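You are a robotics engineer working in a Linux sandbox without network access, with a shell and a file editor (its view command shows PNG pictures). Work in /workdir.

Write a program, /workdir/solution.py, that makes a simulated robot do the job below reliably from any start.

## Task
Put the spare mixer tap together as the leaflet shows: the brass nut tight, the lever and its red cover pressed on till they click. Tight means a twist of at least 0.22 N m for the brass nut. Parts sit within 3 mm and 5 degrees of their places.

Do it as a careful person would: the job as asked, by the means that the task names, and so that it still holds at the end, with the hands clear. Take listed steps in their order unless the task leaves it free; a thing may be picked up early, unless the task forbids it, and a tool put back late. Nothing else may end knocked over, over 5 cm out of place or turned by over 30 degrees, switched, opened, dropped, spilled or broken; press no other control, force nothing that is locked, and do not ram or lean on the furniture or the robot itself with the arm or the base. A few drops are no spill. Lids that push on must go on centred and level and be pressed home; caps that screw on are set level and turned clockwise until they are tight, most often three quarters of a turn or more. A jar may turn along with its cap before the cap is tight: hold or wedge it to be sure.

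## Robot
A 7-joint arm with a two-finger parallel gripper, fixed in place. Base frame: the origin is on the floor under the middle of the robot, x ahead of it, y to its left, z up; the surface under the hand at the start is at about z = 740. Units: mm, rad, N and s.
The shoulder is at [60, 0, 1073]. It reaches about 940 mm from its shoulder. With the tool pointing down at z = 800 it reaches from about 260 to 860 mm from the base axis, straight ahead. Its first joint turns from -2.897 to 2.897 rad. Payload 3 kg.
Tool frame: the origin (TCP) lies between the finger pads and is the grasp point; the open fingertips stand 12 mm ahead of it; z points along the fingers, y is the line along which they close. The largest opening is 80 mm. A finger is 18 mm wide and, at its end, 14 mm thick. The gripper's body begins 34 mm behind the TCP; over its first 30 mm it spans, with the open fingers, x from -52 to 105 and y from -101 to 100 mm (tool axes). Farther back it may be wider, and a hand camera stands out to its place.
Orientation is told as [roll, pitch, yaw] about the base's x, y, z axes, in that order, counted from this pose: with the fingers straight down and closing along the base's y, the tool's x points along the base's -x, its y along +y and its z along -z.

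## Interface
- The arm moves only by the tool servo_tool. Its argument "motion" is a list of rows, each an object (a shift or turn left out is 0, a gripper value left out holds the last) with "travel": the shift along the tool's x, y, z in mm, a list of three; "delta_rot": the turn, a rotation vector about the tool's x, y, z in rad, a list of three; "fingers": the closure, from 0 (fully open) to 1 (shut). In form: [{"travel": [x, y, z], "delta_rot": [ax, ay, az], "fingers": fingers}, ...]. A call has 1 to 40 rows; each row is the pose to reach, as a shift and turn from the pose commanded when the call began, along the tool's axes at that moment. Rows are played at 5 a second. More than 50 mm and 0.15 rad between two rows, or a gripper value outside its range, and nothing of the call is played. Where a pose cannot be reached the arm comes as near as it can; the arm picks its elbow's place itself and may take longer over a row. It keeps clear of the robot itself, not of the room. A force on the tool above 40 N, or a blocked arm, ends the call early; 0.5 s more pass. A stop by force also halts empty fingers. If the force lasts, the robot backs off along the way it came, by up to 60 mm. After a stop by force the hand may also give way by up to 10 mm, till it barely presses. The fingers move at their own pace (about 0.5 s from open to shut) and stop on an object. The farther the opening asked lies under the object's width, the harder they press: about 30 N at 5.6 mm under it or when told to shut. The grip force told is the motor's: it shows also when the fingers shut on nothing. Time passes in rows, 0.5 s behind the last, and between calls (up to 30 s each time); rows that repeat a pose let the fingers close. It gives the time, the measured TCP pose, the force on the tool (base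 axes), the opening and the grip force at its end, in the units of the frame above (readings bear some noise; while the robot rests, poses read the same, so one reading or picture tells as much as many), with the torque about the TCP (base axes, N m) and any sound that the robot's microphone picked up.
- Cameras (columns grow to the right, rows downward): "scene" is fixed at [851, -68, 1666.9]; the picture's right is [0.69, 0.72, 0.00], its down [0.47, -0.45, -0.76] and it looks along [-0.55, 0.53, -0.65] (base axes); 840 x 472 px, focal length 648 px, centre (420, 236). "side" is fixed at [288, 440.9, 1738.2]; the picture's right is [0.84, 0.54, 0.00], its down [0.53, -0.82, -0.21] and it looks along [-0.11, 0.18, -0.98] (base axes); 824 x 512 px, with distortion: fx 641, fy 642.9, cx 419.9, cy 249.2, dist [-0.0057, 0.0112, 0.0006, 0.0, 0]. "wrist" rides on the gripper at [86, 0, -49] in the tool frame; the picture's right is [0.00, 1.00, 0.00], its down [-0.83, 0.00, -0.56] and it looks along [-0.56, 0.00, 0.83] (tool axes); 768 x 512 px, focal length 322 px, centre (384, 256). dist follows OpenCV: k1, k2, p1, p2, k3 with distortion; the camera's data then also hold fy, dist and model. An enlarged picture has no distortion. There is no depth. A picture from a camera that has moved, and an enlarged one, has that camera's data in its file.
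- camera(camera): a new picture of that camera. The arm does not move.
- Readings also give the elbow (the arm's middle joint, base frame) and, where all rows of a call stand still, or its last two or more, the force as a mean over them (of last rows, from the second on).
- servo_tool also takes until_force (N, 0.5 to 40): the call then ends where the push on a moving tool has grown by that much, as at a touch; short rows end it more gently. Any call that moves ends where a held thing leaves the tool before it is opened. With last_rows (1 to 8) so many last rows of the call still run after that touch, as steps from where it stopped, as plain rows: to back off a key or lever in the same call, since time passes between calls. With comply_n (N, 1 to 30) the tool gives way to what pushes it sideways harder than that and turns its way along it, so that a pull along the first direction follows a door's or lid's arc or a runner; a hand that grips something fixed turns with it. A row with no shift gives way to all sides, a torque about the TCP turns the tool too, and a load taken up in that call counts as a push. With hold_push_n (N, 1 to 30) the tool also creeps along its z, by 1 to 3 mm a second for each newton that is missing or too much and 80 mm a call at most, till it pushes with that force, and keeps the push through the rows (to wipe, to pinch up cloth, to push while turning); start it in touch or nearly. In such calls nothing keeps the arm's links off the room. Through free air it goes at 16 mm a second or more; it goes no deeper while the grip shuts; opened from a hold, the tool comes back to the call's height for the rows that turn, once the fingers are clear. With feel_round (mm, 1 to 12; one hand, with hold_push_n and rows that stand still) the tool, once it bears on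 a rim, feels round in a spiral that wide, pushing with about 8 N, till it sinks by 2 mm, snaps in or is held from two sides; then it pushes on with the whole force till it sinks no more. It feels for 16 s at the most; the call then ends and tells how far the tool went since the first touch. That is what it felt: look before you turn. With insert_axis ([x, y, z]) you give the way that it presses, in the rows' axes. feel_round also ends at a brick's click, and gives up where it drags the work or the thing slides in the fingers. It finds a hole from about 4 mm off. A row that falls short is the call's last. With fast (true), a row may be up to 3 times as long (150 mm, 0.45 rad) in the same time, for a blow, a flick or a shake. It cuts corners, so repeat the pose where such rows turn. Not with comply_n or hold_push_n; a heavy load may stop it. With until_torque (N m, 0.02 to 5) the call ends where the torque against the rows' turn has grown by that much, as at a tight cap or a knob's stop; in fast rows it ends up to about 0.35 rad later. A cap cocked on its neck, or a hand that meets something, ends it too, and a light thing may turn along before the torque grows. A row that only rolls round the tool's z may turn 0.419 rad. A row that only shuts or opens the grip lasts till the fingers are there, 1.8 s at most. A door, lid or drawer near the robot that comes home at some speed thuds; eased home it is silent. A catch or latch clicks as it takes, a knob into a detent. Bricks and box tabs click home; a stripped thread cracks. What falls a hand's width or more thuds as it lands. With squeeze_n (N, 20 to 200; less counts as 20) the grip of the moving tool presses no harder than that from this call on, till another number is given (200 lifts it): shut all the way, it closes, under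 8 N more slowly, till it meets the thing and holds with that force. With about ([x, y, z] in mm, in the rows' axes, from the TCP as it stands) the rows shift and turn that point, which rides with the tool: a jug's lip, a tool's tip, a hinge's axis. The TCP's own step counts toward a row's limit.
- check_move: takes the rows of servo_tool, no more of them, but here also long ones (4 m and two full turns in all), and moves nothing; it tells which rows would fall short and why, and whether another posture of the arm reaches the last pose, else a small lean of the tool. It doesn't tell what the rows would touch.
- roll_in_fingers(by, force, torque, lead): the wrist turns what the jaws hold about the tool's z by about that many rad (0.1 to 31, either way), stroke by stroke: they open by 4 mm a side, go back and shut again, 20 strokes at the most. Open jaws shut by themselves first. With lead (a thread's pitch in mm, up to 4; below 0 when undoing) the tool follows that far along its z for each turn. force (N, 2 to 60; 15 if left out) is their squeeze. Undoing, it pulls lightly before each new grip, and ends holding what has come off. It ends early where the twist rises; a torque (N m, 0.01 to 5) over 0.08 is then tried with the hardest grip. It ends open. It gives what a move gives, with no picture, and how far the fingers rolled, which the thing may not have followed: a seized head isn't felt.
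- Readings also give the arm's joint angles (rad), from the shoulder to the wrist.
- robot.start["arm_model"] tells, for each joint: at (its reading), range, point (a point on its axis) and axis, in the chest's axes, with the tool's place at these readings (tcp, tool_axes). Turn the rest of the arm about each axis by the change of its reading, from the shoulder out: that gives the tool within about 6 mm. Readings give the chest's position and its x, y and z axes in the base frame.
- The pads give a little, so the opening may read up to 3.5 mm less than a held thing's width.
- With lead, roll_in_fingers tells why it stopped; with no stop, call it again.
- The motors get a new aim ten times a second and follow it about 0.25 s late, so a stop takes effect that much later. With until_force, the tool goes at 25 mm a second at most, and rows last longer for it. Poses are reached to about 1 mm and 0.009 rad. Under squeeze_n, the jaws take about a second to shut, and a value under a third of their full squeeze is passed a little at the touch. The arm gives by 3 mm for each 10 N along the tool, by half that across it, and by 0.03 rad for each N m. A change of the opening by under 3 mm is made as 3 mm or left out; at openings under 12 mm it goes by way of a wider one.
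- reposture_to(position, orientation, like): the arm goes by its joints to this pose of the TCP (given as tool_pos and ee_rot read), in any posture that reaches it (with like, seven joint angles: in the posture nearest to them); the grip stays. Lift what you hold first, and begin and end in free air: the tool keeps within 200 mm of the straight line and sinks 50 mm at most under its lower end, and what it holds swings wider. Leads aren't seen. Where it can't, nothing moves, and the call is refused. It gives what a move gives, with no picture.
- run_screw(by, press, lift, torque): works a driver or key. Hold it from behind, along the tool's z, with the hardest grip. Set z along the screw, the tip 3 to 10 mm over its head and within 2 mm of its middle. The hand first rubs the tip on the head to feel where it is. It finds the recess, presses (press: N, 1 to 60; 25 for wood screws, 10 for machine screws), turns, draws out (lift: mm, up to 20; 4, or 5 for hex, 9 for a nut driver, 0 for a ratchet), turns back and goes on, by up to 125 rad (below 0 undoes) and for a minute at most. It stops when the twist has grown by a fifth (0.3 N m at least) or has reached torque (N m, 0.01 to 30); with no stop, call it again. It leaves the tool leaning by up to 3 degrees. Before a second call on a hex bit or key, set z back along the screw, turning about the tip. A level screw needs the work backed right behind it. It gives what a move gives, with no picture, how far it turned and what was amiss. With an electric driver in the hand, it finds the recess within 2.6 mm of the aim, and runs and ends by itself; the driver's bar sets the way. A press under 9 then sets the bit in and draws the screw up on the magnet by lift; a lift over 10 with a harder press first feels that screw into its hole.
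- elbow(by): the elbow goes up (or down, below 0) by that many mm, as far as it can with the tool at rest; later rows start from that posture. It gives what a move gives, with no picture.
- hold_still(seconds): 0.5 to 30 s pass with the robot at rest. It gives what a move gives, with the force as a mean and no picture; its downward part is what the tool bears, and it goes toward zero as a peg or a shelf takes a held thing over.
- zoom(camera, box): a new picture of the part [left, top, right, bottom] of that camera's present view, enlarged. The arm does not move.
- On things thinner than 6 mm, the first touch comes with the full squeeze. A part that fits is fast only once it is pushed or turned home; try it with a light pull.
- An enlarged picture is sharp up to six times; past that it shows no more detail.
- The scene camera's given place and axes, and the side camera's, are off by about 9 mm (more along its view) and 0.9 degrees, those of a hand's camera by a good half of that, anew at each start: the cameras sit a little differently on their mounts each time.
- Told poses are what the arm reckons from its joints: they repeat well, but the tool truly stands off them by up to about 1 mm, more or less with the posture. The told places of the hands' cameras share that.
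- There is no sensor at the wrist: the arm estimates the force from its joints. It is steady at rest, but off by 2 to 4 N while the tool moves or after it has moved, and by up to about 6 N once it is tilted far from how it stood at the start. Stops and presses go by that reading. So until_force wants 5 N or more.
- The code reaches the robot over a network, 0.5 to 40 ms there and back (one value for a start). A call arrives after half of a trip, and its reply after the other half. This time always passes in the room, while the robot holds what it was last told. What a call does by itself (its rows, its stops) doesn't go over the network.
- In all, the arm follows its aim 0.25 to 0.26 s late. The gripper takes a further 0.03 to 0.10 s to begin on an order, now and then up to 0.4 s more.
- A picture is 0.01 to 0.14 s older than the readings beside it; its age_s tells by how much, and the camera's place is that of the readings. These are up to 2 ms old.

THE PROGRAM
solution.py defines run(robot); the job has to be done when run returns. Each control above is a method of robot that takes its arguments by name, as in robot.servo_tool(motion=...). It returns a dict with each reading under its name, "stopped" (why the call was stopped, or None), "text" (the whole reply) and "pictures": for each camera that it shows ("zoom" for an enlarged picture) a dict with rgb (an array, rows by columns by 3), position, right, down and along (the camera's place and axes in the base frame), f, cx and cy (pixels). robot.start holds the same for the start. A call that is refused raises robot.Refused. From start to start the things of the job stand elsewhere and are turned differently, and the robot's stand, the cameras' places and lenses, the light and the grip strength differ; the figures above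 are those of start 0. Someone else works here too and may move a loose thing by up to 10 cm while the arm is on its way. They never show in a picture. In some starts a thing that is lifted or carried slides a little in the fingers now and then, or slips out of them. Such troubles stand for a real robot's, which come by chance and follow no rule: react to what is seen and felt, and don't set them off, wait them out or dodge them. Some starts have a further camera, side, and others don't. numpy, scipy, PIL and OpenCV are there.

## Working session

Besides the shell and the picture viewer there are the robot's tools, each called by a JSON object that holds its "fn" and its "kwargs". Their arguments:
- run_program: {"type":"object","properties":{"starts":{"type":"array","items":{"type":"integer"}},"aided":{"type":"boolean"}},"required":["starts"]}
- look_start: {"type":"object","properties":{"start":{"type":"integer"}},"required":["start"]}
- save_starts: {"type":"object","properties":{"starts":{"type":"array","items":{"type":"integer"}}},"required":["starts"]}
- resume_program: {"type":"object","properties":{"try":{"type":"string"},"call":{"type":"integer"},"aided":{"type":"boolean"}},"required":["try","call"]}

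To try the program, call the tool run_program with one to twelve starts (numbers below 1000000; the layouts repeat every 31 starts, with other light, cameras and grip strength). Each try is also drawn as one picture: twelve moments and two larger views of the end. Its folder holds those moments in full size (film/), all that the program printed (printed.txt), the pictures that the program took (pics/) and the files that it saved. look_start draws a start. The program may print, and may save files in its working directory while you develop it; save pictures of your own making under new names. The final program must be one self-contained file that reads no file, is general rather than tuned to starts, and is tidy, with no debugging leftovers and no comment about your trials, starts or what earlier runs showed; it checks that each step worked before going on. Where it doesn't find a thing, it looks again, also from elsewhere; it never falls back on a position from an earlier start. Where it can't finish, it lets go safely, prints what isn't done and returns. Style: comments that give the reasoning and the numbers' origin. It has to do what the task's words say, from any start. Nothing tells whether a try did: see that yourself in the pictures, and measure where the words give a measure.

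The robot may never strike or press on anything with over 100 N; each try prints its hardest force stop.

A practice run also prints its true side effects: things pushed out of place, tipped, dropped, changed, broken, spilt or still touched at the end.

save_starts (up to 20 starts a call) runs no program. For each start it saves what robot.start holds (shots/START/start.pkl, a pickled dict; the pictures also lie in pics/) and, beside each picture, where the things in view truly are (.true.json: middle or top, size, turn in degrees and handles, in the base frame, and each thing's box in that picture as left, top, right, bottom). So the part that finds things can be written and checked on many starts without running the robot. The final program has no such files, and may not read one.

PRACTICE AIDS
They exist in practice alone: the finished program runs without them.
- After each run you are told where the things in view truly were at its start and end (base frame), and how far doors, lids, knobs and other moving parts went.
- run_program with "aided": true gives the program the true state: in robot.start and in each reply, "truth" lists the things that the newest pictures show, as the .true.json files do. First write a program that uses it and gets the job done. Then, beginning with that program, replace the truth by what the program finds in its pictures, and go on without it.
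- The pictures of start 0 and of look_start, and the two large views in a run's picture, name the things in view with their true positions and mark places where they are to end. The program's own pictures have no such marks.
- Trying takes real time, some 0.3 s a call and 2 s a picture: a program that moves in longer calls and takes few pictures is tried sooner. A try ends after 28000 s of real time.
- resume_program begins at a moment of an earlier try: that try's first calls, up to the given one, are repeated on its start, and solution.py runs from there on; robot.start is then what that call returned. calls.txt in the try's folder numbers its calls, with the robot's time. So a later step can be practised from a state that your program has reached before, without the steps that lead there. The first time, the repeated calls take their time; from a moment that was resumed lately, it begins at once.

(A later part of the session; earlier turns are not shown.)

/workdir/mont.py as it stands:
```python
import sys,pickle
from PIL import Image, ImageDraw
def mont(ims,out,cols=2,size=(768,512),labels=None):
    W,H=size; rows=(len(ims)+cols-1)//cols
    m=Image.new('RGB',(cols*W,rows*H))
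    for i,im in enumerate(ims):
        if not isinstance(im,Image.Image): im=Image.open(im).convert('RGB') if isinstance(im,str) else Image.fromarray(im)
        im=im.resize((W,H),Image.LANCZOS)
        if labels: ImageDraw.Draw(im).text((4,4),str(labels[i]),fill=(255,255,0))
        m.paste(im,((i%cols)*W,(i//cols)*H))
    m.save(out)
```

```bash
cd /workdir; ls; wc -l src/*.py; cat mk.sh; cat exp/dev.py; cat exp/spy.py
```

```text
bak
cal.pkl
data.pkl
dev.py
ed.py
exp
h.py
he0.npy
he9.npy
lg.sh
m8.pkl
mk.sh
mkdata.py
mont.py
pics
refine.py
runs
shots
solution.py
src
start0
t1.py
t10.py
t11.py
t12.py
t13.py
t14.py
t15.py
t16.py
t17.py
t18.py
t19.py
t2.py
t20.py
t21.py
t22.py
t23.py
t24.py
t25.py
t26.py
t27.py
t28.py
t29.py
t3.py
t30.py
t31.py
t32.py
t33.py
t34.py
t35.py
t36.py
t37.py
t38.py
t39.py
t4.py
t40.py
t41.py
t42.py
t5.py
t6.py
t7.py
t8.py
t9.py
tab.py
  119 src/a_base.py
  249 src/b_shapes.py
  300 src/c_vision.py
   24 src/d_find0.py
  176 src/e_arm.py
  334 src/f_find.py
  250 src/g_plan.py
  478 src/h_job.py
 1930 total
cat src/[a-h]_*.py exp/spy.py exp/dev.py > solution.py; python -c "import ast;ast.parse(open('solution.py').read())"

_run = run
REPLAY = (None, 0)
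def run(robot):
    spy = Spy(robot, *REPLAY); t0 = time.time()
    try: _run(spy)
    except Exception:
        import traceback; print(traceback.format_exc())
    finally:
        spy.save(); print('real', time.time() - t0); print('=' * 1600)


import pickle, time, glob, copy
np.set_printoptions(suppress=True, precision=2, linewidth=200)
def _pack(r):
    r = dict(r); r['pictures'] = {k: dict(p, rgb=cv2.imencode('.png', p['rgb'], [cv2.IMWRITE_PNG_COMPRESSION, 1])[1]) for k, p in r.get('pictures', {}).items()}; return r
def _unpack(r):
    r = dict(r); r['pictures'] = {k: dict(p, rgb=cv2.imdecode(p['rgb'], 1)) for k, p in r['pictures'].items()}; return r
class ReplayOver(BaseException): pass
class Spy:
    """Logs calls; can replay the first `upto` calls of an earlier log."""
    def __init__(s, robot, replay=None, upto=0):
        s.r = robot; s.n = 0; s.quiet = False; s.upto = upto; s.Refused = robot.Refused if robot else KeyError
        s.old = pickle.load(open(glob.glob(f'/workdir/runs/{replay}*/log.pkl')[0], 'rb')) if replay else None
        s.start = _unpack(s.old[0][2]) if replay else robot.start
        s.log = [('start', {}, _pack(s.start))]; s.last = s.start
    def __getattr__(s, name):
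        def call(**k):
            s.n += 1
            if s.n <= s.upto and s.n < len(s.old):
                if s.old[s.n][0] != name: print('REPLAY MISMATCH', s.n, name, s.old[s.n][0]); raise ReplayOver()
                s.log.append(s.old[s.n]); r = _unpack(s.old[s.n][2])
            else:
                if s.r is None: raise ReplayOver()
                try: r = getattr(s.r, name)(**k)
                except s.Refused as e:
                    s.n -= 1; print('REFUSED', name, e); raise
                s.log.append((name, k, _pack(r)))
            s.last = r
            if s.quiet: return r
            if name in ('camera', 'zoom'): print(f'  [{s.n}] pic')
            elif name != 'check_move':
                known = ('clock','tool_pos','ee_rot','wrist_','gripper_','joint','elbow','chest')
                extra = ' | '.join(l for l in r['text'].split('\n') if not l.startswith(known + ('stops so far', 'mean force'))).replace("the force on the tool changed by as much as was asked; the commanded pose now lies on the row's line, as far along as the tool got", 'FORCE')
                o = ','.join(f'{a}={b}' for a, b in k.items() if a != 'motion')
                print(f"  [{s.n}] t{r['clock']} {len(k['motion']) if 'motion' in k else name} {o} {r['tool_pos']} {r['ee_rot']} F{r['wrist_force']} T{r['wrist_torque']} w{r['gripper_width']}/{r['gripper_force']} {extra}".replace(', ', ' '))
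            else: print(f'  [{s.n}]', name, r['text'])
            return r
        return call
    def save(s): pickle.dump(s.log, open('log.pkl', 'wb'))
TN = {'screw cover': 'red cover', 'swivel spout': 'spout', 'spare tap lever': 'lever', 'tap cartridge': 'cartridge'}
```

```bash
cd /workdir; cat src/a_base.py src/b_shapes.py
```

```text
"""Puts the spare mixer tap together as its leaflet shows.

All measuring is done with the hand camera. Colours tell roughly where a part is; the edges of a model of
the part then tell its pose to a fraction of a millimetre. Lengths are in mm, angles in rad, forces in N.
"""
import copy
import functools
import heapq
import itertools
from collections import namedtuple

import cv2
import numpy as np
from scipy.ndimage import gaussian_filter1d, maximum_filter
from scipy.spatial import cKDTree
from scipy.spatial.transform import Rotation
from scipy.stats import norm, qmc

TABLE = 740.0                       # height of the bench, as the task gives it
X, Y, Z = np.eye(3)


class Trouble(Exception):
    """A step did not work out; the text says what."""


class Stuck(Exception):
    """A step did not work out, and trying it again would do no good."""


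# ---------------------------------------------------------------------------------------------- geometry

def unit(v):
    v = np.asarray(v, float)
    return v / (np.linalg.norm(v, axis=-1, keepdims=True) + 1e-12)


def turn(vector):
    return Rotation.from_rotvec(vector).as_matrix()


def turn_of(matrix):
    return Rotation.from_matrix(matrix).as_rotvec()


def heading(v):
    return float(np.arctan2(v[1], v[0]))


def level(angle):
    return np.array([np.cos(angle), np.sin(angle), 0.0])


def wrap(angle):
    return (angle + np.pi) % (2 * np.pi) - np.pi


def angle_between(a, b):
    return float(np.arccos(np.clip(unit(a) @ unit(b), -1, 1)))


def turn_onto(a, b):
    """The smallest turn that takes direction a to direction b."""
    axis = np.cross(a, b)
    if np.linalg.norm(axis) < 1e-9:
        axis = np.cross(a, X if abs(unit(a)[0]) < 0.9 else Y)
    return turn(unit(axis) * angle_between(a, b))


def ramp(value, low, high):
    return np.clip((value - low) / (high - low), 0, 1)


class Pose:
    """A rigid placement. Called with points, it places them."""

    def __init__(self, R=np.eye(3), t=(0, 0, 0)):
        self.R, self.t = np.array(R, float), np.array(t, float)

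    def __call__(self, points):
        return np.asarray(points, float) @ self.R.T + self.t

    def __matmul__(self, other):
        return Pose(self.R @ other.R, self(other.t))

    def inv(self):
        return Pose(self.R.T, -self.t @ self.R)

    def shifted(self, by):
        return Pose(self.R, self.t + by)

    def twisted(self, twist):
        """Shifted by twist[:3] and turned about its own origin by twist[3:]."""
        return Pose(turn(twist[3:6]) @ self.R, self.t + twist[:3])

    def toward(self, other, share):
        return self.twisted(share * np.r_[other.t - self.t, turn_of(other.R @ self.R.T)])

    @property
    def axis(self):
        return self.R[:, 2]

    @property
    def tilt(self):
        return angle_between(self.axis, Z)

    @property
    def yaw(self):
        return heading(self.R[:, 0])


def standing(place, yaw=0.0):
    return Pose(turn(Z * yaw), place)


def fingers_down(yaw):
    """Tool axes with the fingers straight down; the hand camera then looks along the heading `yaw`."""
    return turn(Z * yaw) @ np.diag([-1.0, 1.0, -1.0])


# ------------------------------------------------------------------------------------------------ shapes

class Turned:
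    """A solid of revolution.

    `outline` runs (radius, height) from the bottom outward, up and back in. `rims` are the indices of the
    corners that show as a crisp circle.
    """
    CELL = 0.25

    def __init__(self, outline, stuff, rims=(), at=(0, 0, 0), axis=Z):
        self.outline, self.stuff, self.rims = np.array(outline, float), stuff, rims
        self.frame = Pose(turn_onto(Z, axis), at)
        self.low = self.outline[:, 1].min()
        cells = (self.outline - [0, self.low]) / self.CELL
        self.section = np.zeros(np.ceil(cells.max(0)[::-1]).astype(int) + 2, np.uint8)
        cv2.fillPoly(self.section, [np.round(cells).astype(np.int32)], 1)
        self.section = cv2.erode(self.section, None)        # so that a grazing line of sight passes

    def faces(self):
        """Each piece of the outline with its outward normal, as (radial, axial)."""
        for a, b in zip(self.outline, np.roll(self.outline, -1, 0)):
            if a[0] + b[0] > 0:
                yield a, b, unit([b[1] - a[1], a[0] - b[0]])

    def holds(self, points):
        q = self.frame.inv()(points)
        col = np.round(np.hypot(q[..., 0], q[..., 1]) / self.CELL).astype(int)
        row = np.round((q[..., 2] - self.low) / self.CELL).astype(int)
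        rows, cols = self.section.shape
        return (row >= 0) & (self.section[np.clip(row, 0, rows - 1), np.minimum(col, cols - 1)] > 0)

    def skin(self, step):
        points, normals = [], []
        for a, b, n in self.faces():
            count = max(1, round(np.linalg.norm(b - a) / step))
            for r, h in a + np.outer((np.arange(count) + 0.5) / count, b - a):
                out = ring(max(6, round(2 * np.pi * r / step)))
                points.append(r * out + h * Z)
                normals.append(n[0] * out + n[1] * Z)
        return self.frame(np.vstack(points)), np.vstack(normals) @ self.frame.R.T

    def edges(self, eye, up, step):
        """Points on the edges that a camera at `eye` may see, and the edges' directions there."""
        eye, up = self.frame.inv()(eye), up @ self.frame.R
        points, along = [np.zeros((0, 3))], [np.zeros((0, 3))]
        for r, h in self.outline[list(self.rims)]:
            out = ring(max(16, round(2 * np.pi * r / step)))
            points.append(r * out + h * Z)
            along.append(np.cross(Z, out))
        for a, b, n in self.faces():
            length = np.linalg.norm(b - a)
            if n[0] < 0.9 or length < 4:
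                continue
            out = ring(360)
            normals = n[0] * out + n[1] * Z
            to_eye = unit(eye - (a[0] + b[0]) / 2 * out - (a[1] + b[1]) / 2 * Z)
            facing = (normals * to_eye).sum(1)
            lines = np.sign(facing) != np.sign(np.roll(facing, 1))
            if self.stuff == 'chrome':
                # Chrome mirrors the bench below the horizon and the room above it. That border is sharper
                # than the outline. The bench's edge lies about 0.1 rad under the true horizon.
                rise = (2 * facing[:, None] * normals - to_eye) @ up + 0.1
                lines |= (np.sign(rise) != np.sign(np.roll(rise, 1))) & (facing > 0.25) & (abs(up[2]) < 0.6)
            count = max(2, round(length / step))
            profile = a + np.outer((np.arange(count) + 0.5) / count, b - a)
            for o in out[lines]:
                points.append(np.outer(profile[:, 0], o) + np.outer(profile[:, 1], Z))
                along.append(np.tile(unit((b - a)[0] * o + (b - a)[1] * Z), (count, 1)))
        return self.frame(np.vstack(points)), np.vstack(along) @ self.frame.R.T


class Block:
    """A box between two corners. Of its edges only those round its top are taken as crisp."""

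    def __init__(self, low, high, stuff, frame=Pose(), rounding=0.0):
        self.half = (np.array(high, float) - low) / 2
        self.frame = frame @ Pose(t=np.array(low) + self.half)
        self.stuff, self.rounding = stuff, rounding

    def holds(self, points):
        return (abs(self.frame.inv()(points)) < self.half - 0.3 * self.rounding).all(-1)

    def distance(self, points):
        beyond = abs(self.frame.inv()(points)) - self.half
        return np.linalg.norm(np.maximum(beyond, 0), axis=-1) + np.minimum(beyond.max(-1), 0)

    def skin(self, step):
        points, normals = [], []
        for k, side in itertools.product(range(3), (-1, 1)):
            ticks = [np.linspace(-h, h, max(2, round(2 * h / step) + 1)) for h in self.half]
            ticks[k] = [side * self.half[k]]
            points.append(np.stack(np.meshgrid(*ticks), -1).reshape(-1, 3))
            normals.append(np.tile(side * np.eye(3)[k], (len(points[-1]), 1)))
        return self.frame(np.vstack(points)), np.vstack(normals) @ self.frame.R.T

    def edges(self, eye, up, step):
        corners = (self.half - 0.3 * self.rounding) * [[-1, -1, 1], [1, -1, 1], [1, 1, 1], [-1, 1, 1]]
        return Lines(self.frame(np.stack([corners, np.roll(corners, -1, 0)], 1))).edges(eye, up, step)


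class Lines:
    """Straight edges without a body."""

    def __init__(self, ends):
        self.ends = np.array(ends, float)

    def holds(self, points):
        return np.zeros(points.shape[:-1], bool)

    def edges(self, eye, up, step):
        points, along = [], []
        for a, b in self.ends:
            count = max(2, round(np.linalg.norm(b - a) / step))
            points.append(a + np.outer((np.arange(count) + 0.5) / count, b - a))
            along.append(np.tile(unit(b - a), (count, 1)))
        return np.vstack(points), np.vstack(along)


def ring(count):
    angles = np.arange(count) * 2 * np.pi / count
    return np.c_[np.cos(angles), np.sin(angles), np.zeros(count)]


def rod(start, end, radius, stuff):
    span = np.array(end, float) - start
    length = np.linalg.norm(span)
    return Turned([(0, 0), (radius, 0), (radius, length), (0, length)], stuff, at=start, axis=span)


def washer(inner, outer, height, stuff):
    return Turned([(inner, 0), (outer, 0), (outer, height), (inner, height)], stuff, rims=(0, 1, 2, 3))


class Shape:
    """A rigid thing made of solids, with points spread over its surface."""
    SIGHT = np.r_[0.9:12:0.9, 12:60:2.4, 60:160:5]       # where a line of sight is tested for cover

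    def __init__(self, *solids, step=3.0):
        self.solids = solids
        bodies = [s for s in solids if not isinstance(s, Lines)]
        skins = [s.skin(step) for s in bodies]
        points, normals = (np.vstack(v) for v in zip(*skins))
        stuff = np.concatenate([[s.stuff] * len(p) for s, (p, _) in zip(bodies, skins)])
        bare = ~self.holds(points + 0.8 * normals)
        self.points, self.normals, self.stuff = points[bare], normals[bare], stuff[bare]
        self.middle, self.size = (self.points.min(0) + self.points.max(0)) / 2, np.ptp(self.points, axis=0)

    def holds(self, points):
        return np.any([s.holds(points) for s in self.solids], 0)

    def hides(self, points, eye):
        return self.holds(points[:, None] + unit(eye - points)[:, None] * self.SIGHT[:, None]).any(1)

    def edges(self, eye, up, step):
        points, along = (np.vstack(v) for v in zip(*[s.edges(eye, up, step) for s in self.solids]))
        seen = ~self.hides(points, eye)
        return points[seen], along[seen]


# The kit's sizes were measured with the hand camera. Each part's origin is the middle of its bottom face,
# z is up as it sits in the tap, and the spout's pipe and the lever's handle point along -x.
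PLATE_TOP, POST_TOP = 10.0, 115.0
BODY = Shape(
    Turned([(0, PLATE_TOP), (20.55, PLATE_TOP), (20.55, 100), (20.55, 113.8), (17.85, 114), (17.85, 85), (0, 85)],
           'brass', rims=(2, 3, 4)),
    Block((-50, -50, 0), (50, 50, 10.6), 'dark', rounding=0.5),
    Block((-72, -12.2, 0), (-49.5, 12.2, 1.7), 'chrome'), Block((49.5, -12.2, 0), (72, 12.2, 1.7), 'chrome'), step=4.0)

SHAPES = {
    'base seal': Shape(washer(21.3, 28.45, 5, 'black')),
    'plinth ring': Shape(Turned([(21.3, 0), (29.8, 0), (28.1, 13.7), (21.3, 13.7)], 'chrome', rims=(1, 2, 3))),
    'slip ring': Shape(washer(21.1, 28.1, 5, 'white')),
    'spout': Shape(
        Turned([(21.1, 0), (27.5, 0), (27.5, 55), (21.1, 55)], 'chrome', rims=(0, 1, 2, 3)),
        rod((-26, 0, 26), (-143, 0, 76.5), 9.8, 'chrome'), rod((-143, 0, 76.5), (-158, 0, 76), 9.8, 'chrome'),
        rod((-158, 0, 76), (-164, 0, 63), 9.8, 'chrome'), rod((-164, 0, 63), (-164, 0, 50), 9.8, 'chrome'),
        Turned([(0, 40), (11.5, 40), (11.5, 51), (0, 51)], 'chrome', rims=(1, 2), at=(-164, 0, 0))),
    'cartridge': Shape(
        Turned([(0, 0), (16.5, 0), (17.4, 0.9), (17.4, 33.7), (0, 33.7)], 'blue', rims=(2, 3)),
        Turned([(0, 33.7), (11.55, 33.7), (11.55, 48.8), (10.5, 49.8), (0, 49.8)], 'white', rims=(1, 2)),
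        Turned([(0, 49.8), (4.5, 49.8), (4.5, 66.8), (3.5, 67.8), (0, 67.8)], 'white', rims=(1, 3)), step=2.0),
    'brass nut': Shape(Turned([(21, 0), (24.85, 0), (24.85, 16), (24.2, 16.8), (12.25, 16.8), (12.25, 11.6),
                               (21, 11.6)], 'brass', rims=(0, 1, 3, 4, 5))),
    'dome cover': Shape(Turned([(26.5, 0), (28.7, 0), (28.7, 24), (27.3, 29), (24, 33), (18.5, 35.3), (12.7, 36.1),
                                (12.7, 33.8), (22, 31), (26.5, 24)], 'chrome', rims=(0, 1, 6))),
    'lever': Shape(
        Turned([(0, 0), (22, 0), (21, 22), (18, 25), (0, 25)], 'chrome', rims=(1, 2, 3)),
        Turned([(0, 25), (3.8, 25), (3.8, 30), (2.8, 31), (0, 31)], 'brass', rims=(3,)),
        Block((-80, -8.9, -6.5), (0, 8.9, 0), 'chrome', Pose(turn(Y * 0.18), (-18, 0, 20.8)), rounding=2.0), step=2.5),
    'red cover': Shape(Turned([(0, 0), (8.9, 0), (8.9, 9.8), (6, 13), (0, 13)], 'red', rims=(1, 2, 3)), step=2.0),
}

LEAFLET = ('base seal', 'plinth ring', 'slip ring', 'spout', 'slip ring', 'cartridge', 'brass nut', 'dome cover',
           'lever', 'red cover')

# A place to grip: a cylinder by its middle, axis, half length and width. `offset` shifts it along the fingers'
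# line: the rubber seal goes oval in a grip across it, so it is taken by its wall.
Hold = namedtuple('Hold', 'middle axis half width offset', defaults=(0.0,))

# How a part goes on: it is taken by its first hold with the TCP at one of `heights` over its bottom. Its bottom
# is then `over` the bench when it clears the tap, meets what guides it at `entry`, and is let go at `release`.
Recipe = namedtuple('Recipe', 'holds heights over entry release')
RECIPES = {
    'base seal': Recipe([Hold(Z * 2.5, Z, 2.5, 9, 23.9)], (14,), POST_TOP, POST_TOP, 110),
    # The hand's face lies 34 behind the TCP, so a ring can be carried only some 40 down the post.
    'plinth ring': Recipe([Hold(Z * 7, Z, 7, 58.5)], (14.5,), POST_TOP, POST_TOP, 72),
    'slip ring': Recipe([Hold(Z * 2.5, Z, 2.5, 56.2)], (9.5, 12.8), POST_TOP, POST_TOP, 77),
    'spout': Recipe([Hold(Z * 27.5, Z, 27.5, 55), Hold(np.array([-62, 0, 41.5]), unit([-117, 0, 50.5]), 24, 19.6)],
                    (48,), POST_TOP, POST_TOP, 36),
    'cartridge': Recipe([Hold(Z * 42, Z, 8, 23.1), Hold(Z * 17, Z, 16, 34.8)], (48,), POST_TOP, POST_TOP, 83),
    'brass nut': Recipe([Hold(Z * 8, Z, 8, 49.7)], (16,), 153, 124, 107),
    'dome cover': Recipe([Hold(Z * 12, Z, 12, 57.4)], (26,), 153, 124, 94),
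    'lever': Recipe([Hold(Z * 11, Z, 11, 43), Hold(Z * 28, Z, 3, 7.6)], (18,), 153, 153, 130),
    'red cover': Recipe([Hold(Z * 5, Z, 5, 17.8)], (14,), 167, 167, 157),
}
# Where each part's bottom ends up over the bench, in the leaflet's order: the sum of the heights below it.
SEATS = (12, 17, 31.8, 37, 93, 85, 106.7, 97.2, 136.4, 161.4)

# What else stands on the bench. The rings start on the board's rail, the spout at times on its two pegs.
BOARD_TOP, RAIL_TOP = 12.0, 20.0
BOARD = Shape(Block((-85, -135, 0), (85, 135, BOARD_TOP), 'dark'), Block((37, -120, BOARD_TOP), (53, 120, RAIL_TOP), 'dark'),
              Turned([(0, 12), (19, 12), (19, 52), (0, 52)], 'dark', rims=(2,), at=(-45, -90, 0)),
              Turned([(0, 12), (9, 12), (9, 52), (0, 52)], 'dark', rims=(2,), at=(-45, 74, 0)), step=5.0)
POT = Shape(Turned([(0, 0), (27.5, 0), (27.5, 95), (25, 95), (25, 4), (0, 4)], 'teal', rims=(1, 2, 3)), step=5.0)
KNOB = Shape(Turned([(0, 0), (7, 2), (12, 9), (12, 16), (7, 23), (0, 25)], 'teal'), step=4.0)


def finger_edges(opening):
    """The crisp edges of both fingers as the hand camera sees them, in the tool frame."""
    ends = np.array([[(7.6, 1.5, 10.1), (7.6, 13, 10.1)],         # outline of the tip
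                     [(8.4, 9.3, -5), (7.7, 9.6, 8.5)],           # black pad against white finger
                     [(-8.7, 0.8, -5.7), (-8.7, 7.3, -5.7)],      # far edge of the pad's back
                     [(-8.7, -0.1, -5), (-8.7, -0.1, 0)],               # far edge of the pad's face
                     [(-7.5, 8.05, -5.9), (7, 8.05, -5.9)]])        # pad's back against the finger
    ends = ends + [0, opening / 2, 0]
    return Lines(np.vstack([ends, ends * [1, -1, 1]]))


def finger_blocks(opening):
    """Pads and shanks of both fingers in the tool frame: 18 wide, 14 thick, ending 12 past the TCP."""
    blocks = []
    for side in (1, -1):
        for inner, outer, half, back, front in ((0, 14.5, 9, -7, 12), (8, 26, 10.5, -36, -7)):
            y = sorted(side * (opening / 2 + np.array([inner, outer])))
            blocks.append(Block((-half, y[0], back), (half, y[1], front), 'black'))
    return blocks
```

```bash
cd /workdir; cat src/c_vision.py src/d_find0.py src/e_arm.py
```

```text
# ---------------------------------------------------------------------------------------------- pictures

# The hand camera's place in the tool frame as the task gives it: columns are right, down and along.
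MOUNT = Pose(turn(Y * -0.598) @ np.array([[0, -1, 0], [1, 0, 0], [0, 0, 1]]), (86, 0, -49))


def log_colours(rgb, blur):
    """Brightness, warmth (red over blue) and greenness. Light and colour cast only add constants to these."""
    c = np.log(cv2.GaussianBlur(rgb.astype(np.float32), (0, 0), blur) + 8)
    return np.dstack([c[..., :2].mean(2), c[..., 0] - c[..., 2], c[..., 1] - (c[..., 0] + c[..., 2]) / 2])


def bench_colour(pictures):
    """The colour of the bench's light wood in one camera's pictures."""
    c = np.vstack([log_colours(p['rgb'], 1.0)[::4, ::4].reshape(-1, 3) for p in pictures])
    wood = (c[:, 0] > 4.2) & (abs(c[:, 1] - 0.8) < 0.4) & (abs(c[:, 2] - 0.07) < 0.1)
    return np.median(c[wood] if wood.mean() > 0.03 else c, 0)


def stuff_map(colours, stuff):
    """How much each pixel looks like the material, from 0 to 1. Colours are counted from the bench's.

    Measured (warmth, greenness): grey (-0.5, -0.04), brass (0.8 and more, 0.35), red (0.6, -0.55),
    blue (-1.5, -0.1), teal (-0.9, 0.4). Dark wood has the bench's hue and is 0.7 to 0.9 darker.
    """
    light, warm, green = np.moveaxis(colours, -1, 0)
    if stuff in ('chrome', 'white', 'black'):
        grey = ramp(warm, -0.17, -0.33) * ramp(warm, -1.05, -0.85) * ramp(abs(green + 0.04), 0.22, 0.14)
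        return grey * {'chrome': ramp(light, -1.3, -0.8), 'white': ramp(light, -0.25, 0.15),
                       'black': ramp(light, -0.35, -0.7)}[stuff]
    if stuff == 'brass':
        return ramp(green, 0.09, 0.18) * ramp(warm, 0.05, 0.3)
    if stuff == 'red':
        return ramp(green, -0.18, -0.32) * ramp(warm, -0.2, 0.05)
    if stuff == 'blue':
        return ramp(warm, -0.85, -1.1) * ramp(green, 0.15, 0.03)
    if stuff == 'teal':
        return ramp(green, 0.1, 0.2) * ramp(warm, -0.3, -0.5)
    wood = ramp(warm, -0.35, -0.2) * ramp(warm, 0.7, 0.5) * ramp(abs(green + 0.02), 0.18, 0.1)
    dark = np.maximum(ramp(light, -0.4, -0.65), ramp(green, -0.02, -0.045) * ramp(light, -0.05, -0.25))
    return wood * (dark if stuff == 'dark' else 1 - dark)


def camera_of(picture):
    axes = np.c_[picture['right'], picture['down'], picture['along']]
    return Pose(Rotation.from_matrix(axes).as_matrix(), picture['position'])


class View:
    """A picture and its camera. For the hand camera, `mount` replaces the told place on the gripper."""

    def __init__(self, picture, bench, mount=None, opening=80.0):
        self.rgb = picture['rgb']
        self.focal = picture['f']
        self.centre = np.array([picture['cx'], picture['cy']]) - 0.5
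        self.camera = camera_of(picture)
        self.colours = (log_colours(self.rgb, 0.8) - bench).astype(np.float32)
        self.maps = {}
        self.fingers, self.opening = [], opening
        if mount is not None:
            self.tool = self.camera @ MOUNT.inv()
            self.camera = self.tool @ mount
            self.fingers = finger_blocks(opening)

    def project(self, points):
        q = self.camera.inv()(points)
        return self.centre + self.focal * q[..., :2] / np.maximum(q[..., 2:], 1e-3)

    def open_pixels(self):
        """1 where the picture shows the room, 0 where a finger is in the way."""
        if 'open' not in self.maps:
            mask = np.ones(self.rgb.shape[:2], np.float32)
            for block in self.fingers:
                corners = block.frame((block.half + 0.5) * list(itertools.product((-1, 1), repeat=3)))
                outline = cv2.convexHull(self.project(self.tool(corners)).astype(np.int32))
                cv2.fillConvexPoly(mask, outline, 0)
            self.maps['open'] = mask
        return self.maps['open']

    def read(self, image, points):
        """The image's values where the points fall, 0 outside of it."""
        pixels = np.clip(self.project(points), -9, 9999).astype(np.float32).reshape(-1, 2)
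        count = len(pixels)
        pixels = np.resize(pixels, (count // 1024 + 1, 1024, 2))     # remap takes no very long rows
        values = cv2.remap(image, pixels, None, cv2.INTER_LINEAR).reshape((-1,) + image.shape[2:])
        return values[:count].reshape(points.shape[:-1] + image.shape[2:])

    def likeness_map(self, stuff):
        if stuff not in self.maps:
            self.maps[stuff] = stuff_map(self.colours, stuff).astype(np.float32)
        return self.maps[stuff]

    def likeness(self, stuff, points):
        return self.read(self.likeness_map(stuff), points)

    def shows(self, points):
        """Which points fall inside the picture with no finger in front of them."""
        pixels = self.project(points)
        seen = ((pixels > 3) & (pixels < np.array(self.rgb.shape[1::-1]) - 4)).all(-1)
        if self.fingers:
            near, eye = self.tool.inv()(points), self.tool.inv()(self.camera.t)
            path = eye + unit(near - eye)[:, None] * np.arange(60.0, 130.0, 2.0)[:, None]
            before = np.arange(60.0, 130.0, 2.0) < np.linalg.norm(near - eye, axis=1)[:, None] - 1
            seen &= ~(np.any([b.holds(path) for b in self.fingers], 0) & before).any(1)
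        return seen


def shared_likeness(views, stuff, points):
    """The likeness at points in space, as a mean over the views that show them."""
    shown = [v.read(v.open_pixels(), points) for v in views]
    total = sum(v.likeness(stuff, points) * s for v, s in zip(views, shown))
    return total / np.maximum(sum(shown), min(len(views), 1.5))


# ------------------------------------------------------------------------------------------ edge fitting

TRIALS = norm.ppf(qmc.Halton(6, seed=0).random(3000) * 0.998 + 0.001)


class Clues:
    """The edges that one view shows near a model's edges.

    For each model point, `across` is the direction that crosses its edge in the picture, and `strength`
    tells how sharp a step in colour lies at each of the `offsets` (mm) along that direction.
    """

    def __init__(self, view, points, along, reach):
        self.view, self.points = view, points
        self.across = unit(np.cross(points - view.camera.t, along))
        self.offsets = np.linspace(-reach, reach, 81)
        pixel = np.linalg.norm(points.mean(0) - view.camera.t) / view.focal if len(points) else 1.0
        self.pixel = pixel
        if not len(points):
            self.strength = np.zeros((0, 81))
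            return
        line = points[:, None] + self.across[:, None] * self.offsets[:, None]
        # Three parallel scans, so that grain and edges that run another way count for little.
        scans = [view.read(view.colours, line + (along * k * max(pixel, 0.35))[:, None]) for k in (-2, 0, 2)]
        colours = np.mean(scans, 0) * [1.0, 1.5, 2.0]               # shadows change brightness but not hue
        step = self.offsets[1] - self.offsets[0]
        blur = max(0.8 * step, 0.7 * pixel, 0.1)
        slope = np.linalg.norm(gaussian_filter1d(colours, blur / step, axis=1, order=1, mode='nearest'), axis=2)
        jump = slope * 2.5 * np.hypot(blur, pixel) / step
        inside = view.read(np.ones(view.rgb.shape[:2], np.float32), line) > 0.99
        self.strength = jump * (maximum_filter(~inside, (1, 9)) == 0)

    def peaks(self, count=4):
        """Offsets and weights of the sharpest steps at each point."""
        s = self.strength
        before, at, after = s[:, :-2], s[:, 1:-1], s[:, 2:]
        height = np.where((at > before) & (at >= after), at, 0)
        where = self.offsets[1:-1] + (self.offsets[1] - self.offsets[0]) * np.clip(
            0.5 * (after - before) / np.maximum(2 * at - before - after, 1e-6), -0.5, 0.5)
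        best = np.argsort(-height, 1)[:, :count]
        height = np.take_along_axis(height, best, 1)
        return np.take_along_axis(where, best, 1), height ** 2 / (height ** 2 + 0.2 ** 2)

    def by_thing(self, origin):
        """How a twist of the thing about `origin` moves each point across its edge."""
        return np.c_[self.across, np.cross(self.points - origin, self.across)]

    def by_camera(self):
        """The same for a twist of the camera in its own axes."""
        R = self.view.camera.R
        return -self.by_thing(self.view.camera.t) @ np.kron(np.eye(2), R)

    def matched(self, within):
        where, weight = self.peaks()
        return (weight * (abs(where) < max(within, 1.2 * self.pixel))).max(1, initial=0)


def gather(view, shape, pose, reach, others=()):
    """Clues for a shape at a pose. `others` are (shape, pose) of things that may stand before it."""
    points, along = shape.edges(pose.inv()(view.camera.t), Z @ pose.R, np.clip(shape.size.max() / 40, 0.8, 2.5))
    points, along = pose(points), along @ pose.R.T
    seen = view.shows(points)
    for other, place in others:
        seen &= ~other.hides(place.inv()(points), place.inv()(view.camera.t))
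    return Clues(view, points[seen], along[seen], reach)


def best_twist(effect, clues, spread, offset, reach):
    """The change of the unknowns that lays the most model points on edges.

    `effect` tells how each unknown moves each point, `spread` is each unknown's expected size and `offset`
    how far it has moved already. Many trial changes are scored; the best are polished by least squares.
    """
    where, weight = (np.vstack(v) for v in zip(*[c.peaks() for c in clues]))
    if len(where) < 12:
        return np.zeros(len(spread))
    effect, offset = effect * spread, offset / spread
    grid = np.linspace(-reach, reach, 61)
    table = (weight[..., None] * np.exp(-0.5 * ((where[..., None] - grid) / (reach / 7)) ** 2)).max(1)
    table[:, [0, -1]] = 0
    # Trials spread as the unknowns do, but no wider than the scans reach.
    shaping = np.linalg.inv(np.linalg.cholesky(np.eye(len(spread)) + effect.T @ effect / len(effect) / (0.3 * reach) ** 2))
    trials = np.zeros((len(TRIALS), len(spread)))
    trials[1:, :6] = TRIALS[1:] * np.linspace(0.3, 1.2, len(TRIALS) - 1)[:, None]
    trials = trials @ shaping
    some = np.arange(0, len(effect), max(1, len(effect) // 300))
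    cells = np.clip(np.rint((trials @ effect[some].T / reach + 1) * 30).astype(int), 0, 60)
    trials = trials[np.r_[0, np.argsort(-table[some, cells].sum(1))[:10]]]
    pixel = max(c.pixel for c in clues)
    stiffness = 1 / len(effect) ** 0.5       # points along one edge share their errors
    for width in np.maximum(reach * np.array([0.25, 0.2, 0.15, 0.12, 0.1, 0.08, 0.06]), max(0.7 * pixel, 0.12)):
        miss = where - (trials @ effect.T)[..., None]
        pull = weight * np.exp(-0.5 * (miss / width) ** 2)
        score = pull.max(2).sum(1) * stiffness - 0.1 * ((trials + offset) ** 2).sum(1)
        pull = pull / (pull.sum(2, keepdims=True) + 0.3) * stiffness / width ** 2
        normal = np.einsum('tn,ni,nj->tij', pull.sum(2), effect, effect, optimize=True) + np.eye(len(spread))
        trials = trials + np.linalg.solve(normal, ((pull * miss).sum(2) @ effect - trials - offset)[..., None])[..., 0]
    return trials[np.argmax(score)] * spread


def fit(views, shape, pose, spread, axes=np.eye(3), reach=8.0, others=()):
    """Lays a shape's edges on the views' edges. Gives the pose and the share of the edges that was found.

    `spread` is how far the given pose may be off: three shifts and three turns along `axes`. With several
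    views each may be off sideways by 0.002 rad, as the arm's own error differs from posture to posture.
    """
    to_world = np.kron(np.eye(2), axes)
    loose = 2 * len(views) if len(views) > 1 else 0
    spread = np.r_[np.maximum(spread, [0.01] * 3 + [1e-4] * 3), [0.002] * loose]
    offset = np.zeros(len(spread))
    cameras = [v.camera for v in views]
    floor = max(1.0, 4 * max(np.linalg.norm(pose.t - v.camera.t) / v.focal for v in views))
    for reach in np.maximum(reach * np.array([1, 0.7, 0.4, 0.2, 0.1]), floor):
        clues = [gather(v, shape, pose, reach, others) for v in views]
        effect = [np.c_[c.by_thing(pose.t) @ to_world, np.zeros((len(c.points), loose))] for c in clues]
        for k in range(loose // 2):
            effect[k][:, 6 + 2 * k:8 + 2 * k] = clues[k].by_camera()[:, 3:5]
        change = best_twist(np.vstack(effect), clues, spread, offset, reach)
        offset += change
        pose = pose.twisted(to_world @ change[:6])
        for k in range(loose // 2):
            views[k].camera = cameras[k] @ Pose(turn(np.r_[offset[6 + 2 * k:8 + 2 * k], 0]))
    found = np.concatenate([gather(v, shape, pose, floor, others).matched(0.45) for v in views])
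    for view, camera in zip(views, cameras):
        view.camera = camera
    return pose, float(found.sum() / max(len(found), 30))


def colour_match(views, shape, pose, others=()):
    """The share of the shape's surface that has the right colour in the views; None if too little shows."""
    likes = []
    for view in views:
        eye = pose.inv()(view.camera.t)
        to_eye = unit(eye - shape.points)
        facing = (shape.normals * to_eye).sum(1)
        mirrored_up = (2 * facing[:, None] * shape.normals - to_eye) @ (Z @ pose.R)
        # Chrome looks grey only where it mirrors the room, not the bench.
        index = np.flatnonzero((facing > 0.25) & ((shape.stuff != 'chrome') | (mirrored_up > 0.15)))
        index = index[::max(1, len(index) // 250)]
        points = pose(shape.points[index])
        seen = view.shows(points) & ~shape.hides(shape.points[index], eye)
        for other, place in others:
            seen &= ~other.hides(place.inv()(points), place.inv()(view.camera.t))
        if seen.sum() >= max(6, 0.25 * len(index)):
            likes.append(np.concatenate([view.likeness(s, points[seen & (shape.stuff[index] == s)])
                                         for s in set(shape.stuff[index][seen])]).mean())
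    return float(np.mean(likes)) if likes else None


def plain_match(edges, colours):
    """Whether a fit from close by is a true one.

    A part that is there matches 0.65 to 0.9 of its edges, or about 0.5 where it is dark or mirrors its
    surroundings; then its colour has to agree. The rims of other parts match up to 0.56.
    """
    return edges > 0.63 or (edges > 0.4 and (colours or 0) > 0.55)


def calibrate(views, finger_view, body):
    """Finds the camera's true place on the gripper together with the tap body's pose.

    The fingers pin the camera down where parts will be held; the body, seen from all sides, fixes its tilt.
    The task puts the camera's error at some 5 mm (more along its view) and 0.009 rad.
    """
    points, along = finger_edges(finger_view.opening).edges(None, None, 0.4)
    points, along = finger_view.tool(points), along @ finger_view.tool.R.T
    spread = np.array([6, 6, 9, 0.008, 0.008, 0.008, 10, 10, 1.5, 0.1])

    def refine(offset, reaches, with_body):
        for reach in reaches:
            mount, pose = MOUNT @ Pose(turn(offset[3:6]), offset[:3]), body.twisted(np.r_[offset[6:9], 0, 0, offset[9]])
            for view in views + [finger_view]:
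                view.camera = view.tool @ mount
            clues = [Clues(finger_view, points, along, reach)] + [gather(v, BODY, pose, reach) for v in with_body]
            effect = [np.c_[c.by_camera(), c.by_thing(pose.t)[:, [0, 1, 2, 5]] * (k > 0)] for k, c in enumerate(clues)]
            offset = offset + best_twist(np.vstack(effect), clues, spread, offset, reach)
        found = [c.matched(0.5).mean() for c in clues]
        return min(found[0], np.mean(found)), offset, mount, pose

    starts = [np.r_[shift, np.zeros(7)] for shift in itertools.product((-11, -4, 4, 11), (-11, -4, 4, 11), (-11, 0, 11))]
    offset = max((refine(s, (8, 5, 3, 1.5, 1.2), []) for s in starts), key=lambda r: r[0])[1]
    refine(offset, [1.2], [])
    body = fit(views, BODY, body, [8, 8, 1, 0, 0, 0.1], reach=14)[0]
    quality, _, mount, body = refine(offset, (3, 3, 2, 1.5, 1.2, 1.2, 1.2), views)
    return mount, body, quality

def post_candidates(views, centre, radius):
    """Places where a tall brass tube stands on a dark plate, the likeliest first."""
    ticks = np.arange(-radius, radius + 1, 6.0)
    floor = np.stack(np.meshgrid(centre[0] + ticks, centre[1] + ticks, [TABLE], indexing='ij'), -1)[:, :, 0]

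    def mean(stuff, offsets):
        return np.mean([shared_likeness(views, stuff, floor + o) for o in offsets], 0)

    tube = mean('brass', [h * Z + o for h in (20, 45, 70, 95, 110) for o in ring(3) * 10])
    score = tube * (0.5 + mean('dark', ring(12) * 38 + PLATE_TOP * Z)) - mean('brass', ring(12) * 60 + 60 * Z)
    score[np.linalg.norm(floor[..., :2], axis=-1) > 900] = 0          # beyond the arm: the leaflet's drawings
    peaks = (score == maximum_filter(score, 15)) & (score > 0.35)
    return list(floor[peaks][np.argsort(-score[peaks])])


def plate_yaw(views, post):
    """How the plate is turned, by its dark corners and its two metal tabs. Its y points away from the robot."""
    yaws = bearing(post) + np.linspace(-np.pi, 0, 61)
    corners = list(itertools.product((-43, 43), (-43, 43), [PLATE_TOP]))
    tabs = list(itertools.product((-66, -58, 58, 66), (-7, 7), [2]))
    score = sum(shared_likeness(views, stuff, np.stack([standing(post, y)(points) for y in yaws])).mean(1)
                for stuff, points in (('dark', corners), ('chrome', tabs)))
    return yaws[np.argmax(gaussian_filter1d(score, 1.5))]


# --------------------------------------------------------------------------------------------------- arm

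SHOULDER = np.array([60.0, 0.0, 1073.0])
MAST = np.array([-164.0, 170.0, 0.0])       # the camera mast on the robot's own stand, measured with the hand camera
LEFTMOST = 2.06                             # the bearing at which the forearm comes up against the mast


def bearing(place):
    return heading(place - SHOULDER)


def swing_of(pose):
    """The hand's turn against the arm's plane. Joint 7 allows -2.08 to 3.65 rad of it."""
    upright = turn_onto(pose.axis, -Z) @ pose.R
    return wrap(heading(-upright[:, 0]) - bearing(pose.t) - 0.785) + 0.785


def hand_pose(place, swing=0.0, lean=(0, 0, 0)):
    return Pose(turn(lean) @ fingers_down(bearing(place) + swing), place)


def wrist_of(pose):
    """The wrist joint's place, the way that the arm points and the tool's lean that way.

    By the arm model the wrist lies 207 behind the TCP and 88 off the tool's axis.
    """
    flange = pose.t - 207 * pose.axis
    out = level(bearing(flange))
    lean = np.arctan2(pose.axis @ out, -pose.axis[2])
    return flange - 88 * (np.cos(lean) * out + np.sin(lean) * Z), out, lean


def reachable(pose):
    """Whether the arm takes this pose with its elbow up.

    Its two links are 326.6 and 392.8 long, so it is straight at 719. Joint 6 lets the tool point 0.58 rad above
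    the forearm.
    """
    wrist, out, lean = wrist_of(pose)
    wrist = wrist - SHOULDER
    span = np.linalg.norm(wrist)
    if not 270 < span < 708 or abs(pose.axis @ np.cross(Z, out)) > span / 1100 or heading(out) > LEFTMOST:
        return False
    forearm_dip = np.arccos((span ** 2 + 392.8 ** 2 - 326.6 ** 2) / (2 * span * 392.8)) - np.arcsin(wrist[2] / span)
    return forearm_dip + 0.21 + lean - np.pi / 2 < 0.45 and -1.8 < swing_of(pose) < 3.35


def poses_between(start, goal, stride, spin):
    """Rows from one pose to another that speed up and slow down gently and keep joint 7 within its range.

    Long ways bend round the robot.
    """
    leans = [turn_of(turn_onto(-Z, p.axis)) for p in (start, goal)]
    yaw, arc = bearing(start.t) + swing_of(start), wrap(bearing(goal.t) - bearing(start.t))
    yaw_change = arc + swing_of(goal) - swing_of(start)
    arc *= np.linalg.norm(goal.t - start.t) > 150
    first, last = start.t - SHOULDER, turn(Z * -arc) @ (goal.t - SHOULDER)
    length = np.hypot(np.linalg.norm(last - first), arc * max(np.linalg.norm(p[:2]) for p in (first, last)))
    rows = max(length / stride, (abs(yaw_change) + np.linalg.norm(leans[1] - leans[0])) / spin)
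    speeds = np.ones(int(np.ceil(rows + 1e-6)))
    if rows > 2:
        speeds = np.r_[0.4, speeds[1:], 0.6, 0.25]
    return [Pose(turn(leans[0] + s * (leans[1] - leans[0])) @ fingers_down(yaw + s * yaw_change),
                 SHOULDER + turn(Z * s * arc) @ (first + s * (last - first))) for s in np.cumsum(speeds) / speeds.sum()]


class Arm:
    """The robot's calls, in terms of poses in the base frame."""

    def __init__(self, robot):
        self.robot = robot
        self.biases = [np.zeros(3)]         # the told TCP stands a little off the one that the camera's place gives
        self.mount = MOUNT
        self.bench = None
        self.clicks = 0
        self.note(robot.start)

    def note(self, reply):
        self.reply = reply
        self.tool = Pose(Rotation.from_euler('xyz', reply['ee_rot']).as_matrix() @ fingers_down(0),
                         reply['tool_pos'] + np.mean(self.biases[-6:], 0))
        self.opening = reply['gripper_width']
        self.force = np.array(reply['wrist_force'])
        self.stopped = reply['stopped']
        self.clicks += any(word in str(reply.get('heard')) for word in ('click', 'snap'))

    def play(self, poses, opening=None, **options):
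        """Moves through the poses. True if nothing stopped the move."""
        grip = {} if opening is None else {'fingers': float(np.clip(1 - opening / 80, 0, 1))}
        while poses:
            steps = [self.tool.inv() @ p for p in poses[:40]]
            count = next((k for k, s in enumerate(steps) if np.linalg.norm(turn_of(s.R)) > 2.9), len(steps))
            rows = [dict(travel=s.t.tolist(), delta_rot=turn_of(s.R).tolist(), **grip) for s in steps[:count]]
            self.note(self.robot.servo_tool(motion=rows, **options))
            if self.stopped or np.linalg.norm(poses[count - 1].t - self.tool.t) > 12:
                return False
            poses = poses[count:]
        return True

    def go(self, *goals, stride=42.0, spin=0.125, **options):
        poses = [self.tool]
        for goal in goals:
            poses += poses_between(poses[-1], goal, stride, spin)
        done = self.play(poses[1:] + poses[-1:], **options)
        print('      miss', self.tool.t - goal.t, turn_of(self.tool.R @ goal.R.T) * 1000)  #DBG
        return done

    def shift(self, by, **options):
        return self.go(self.tool.shifted(np.array(by, float)), **options)

    def settle(self, goal, within=0.4, **options):
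        """A move ends up to a millimetre off; a few small moves take that out."""
        for _ in range(4):
            if np.linalg.norm(goal.t - self.tool.t) < within and angle_between(goal.axis, self.tool.axis) < 0.008:
                return
            if not self.go(goal, stride=10, **options):
                return

    def raise_elbow(self, always=False):
        """The elbow drifts sideways from move to move, till the arm would meet itself. This sets it upright."""
        flange = self.tool.t - 207 * self.tool.axis
        if always or abs((self.reply['elbow'] - SHOULDER) @ level(bearing(flange) + np.pi / 2)) > 50:
            self.note(self.robot.elbow(by=400))

    def leave_mast(self):
        """A forearm that is behind the mast can't swing past it. The hand goes round it on the shoulder's side.

        The hand is 107 wide from its axis and the mast 22; a height of 1210 clears the shoulder.
        """
        elbow = np.array(self.reply['elbow'])
        if bearing(self.tool.t) > 1.5 and np.cross(level(heading(self.tool.t - elbow)), MAST - elbow)[2] < 70:
            self.go(hand_pose(MAST - X * 165 + Z * 1180))
            self.play([Pose(self.tool.R, MAST + level(angle) * 165 + Z * 1210) for angle in np.arange(3.2, 6.3, 0.2)])
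            self.go(hand_pose(SHOULDER * X + level(1.2) * 450 + Z * 1120))

    def unwind(self):
        """Turns joint 7 back to the middle of its range."""
        by = self.reply['joint angles'][6] + 0.785
        angles = np.linspace(0, by, int(abs(by) / 0.13) + 2)[1:]
        self.play([Pose(turn(Z * angle) @ self.tool.R, self.tool.t) for angle in np.r_[angles, by]])

    def wind(self, steps):
        """Turns the hand clockwise in steps of 0.055 rad. Gives the torque against it after each, in N m."""
        start, torques = self.tool, []
        for step in range(1, steps + 1):
            self.play([Pose(turn(Z * -0.055 * step) @ start.R, start.t)])
            torques.append(self.reply['wrist_torque'][2])
        return torques

    def grip(self, opening, rows=3, **options):
        self.play([self.tool] * rows, opening, **options)

    def picture(self, box):
        """The box (left, top, right, bottom) of the hand camera's view, enlarged."""
        picture = self.robot.zoom(camera='wrist', box=[int(round(b)) for b in box])['pictures']['zoom']
        seen_from = camera_of(picture) @ MOUNT.inv()
        self.biases.append(seen_from.t - self.reply['tool_pos'])
        self.tool = seen_from
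        return picture

    def look(self, box):
        return View(self.picture(box), self.bench, self.mount, self.opening)

    def look_at(self, points, margin):
        """An enlarged view that holds the points with a margin in mm round them."""
        lens = self.robot.start['pictures']['wrist']
        size = np.array(lens['rgb'].shape[1::-1])
        q = (self.tool @ self.mount).inv()(points).reshape(-1, 3)
        depth = np.maximum(q[:, 2:], 30)
        low = np.clip(size / 2 + lens['f'] * ((q[:, :2] - margin) / depth).min(0), 0, size)
        high = np.clip(size / 2 + lens['f'] * ((q[:, :2] + margin) / depth).max(0), 0, size)
        half = size / 2 * np.clip(((high - low) / size).max(), 1 / 6, 1)       # sharp up to six times
        middle = np.clip((low + high) / 2, half, size - half)
        return self.look(np.r_[middle - half, middle + half])
```

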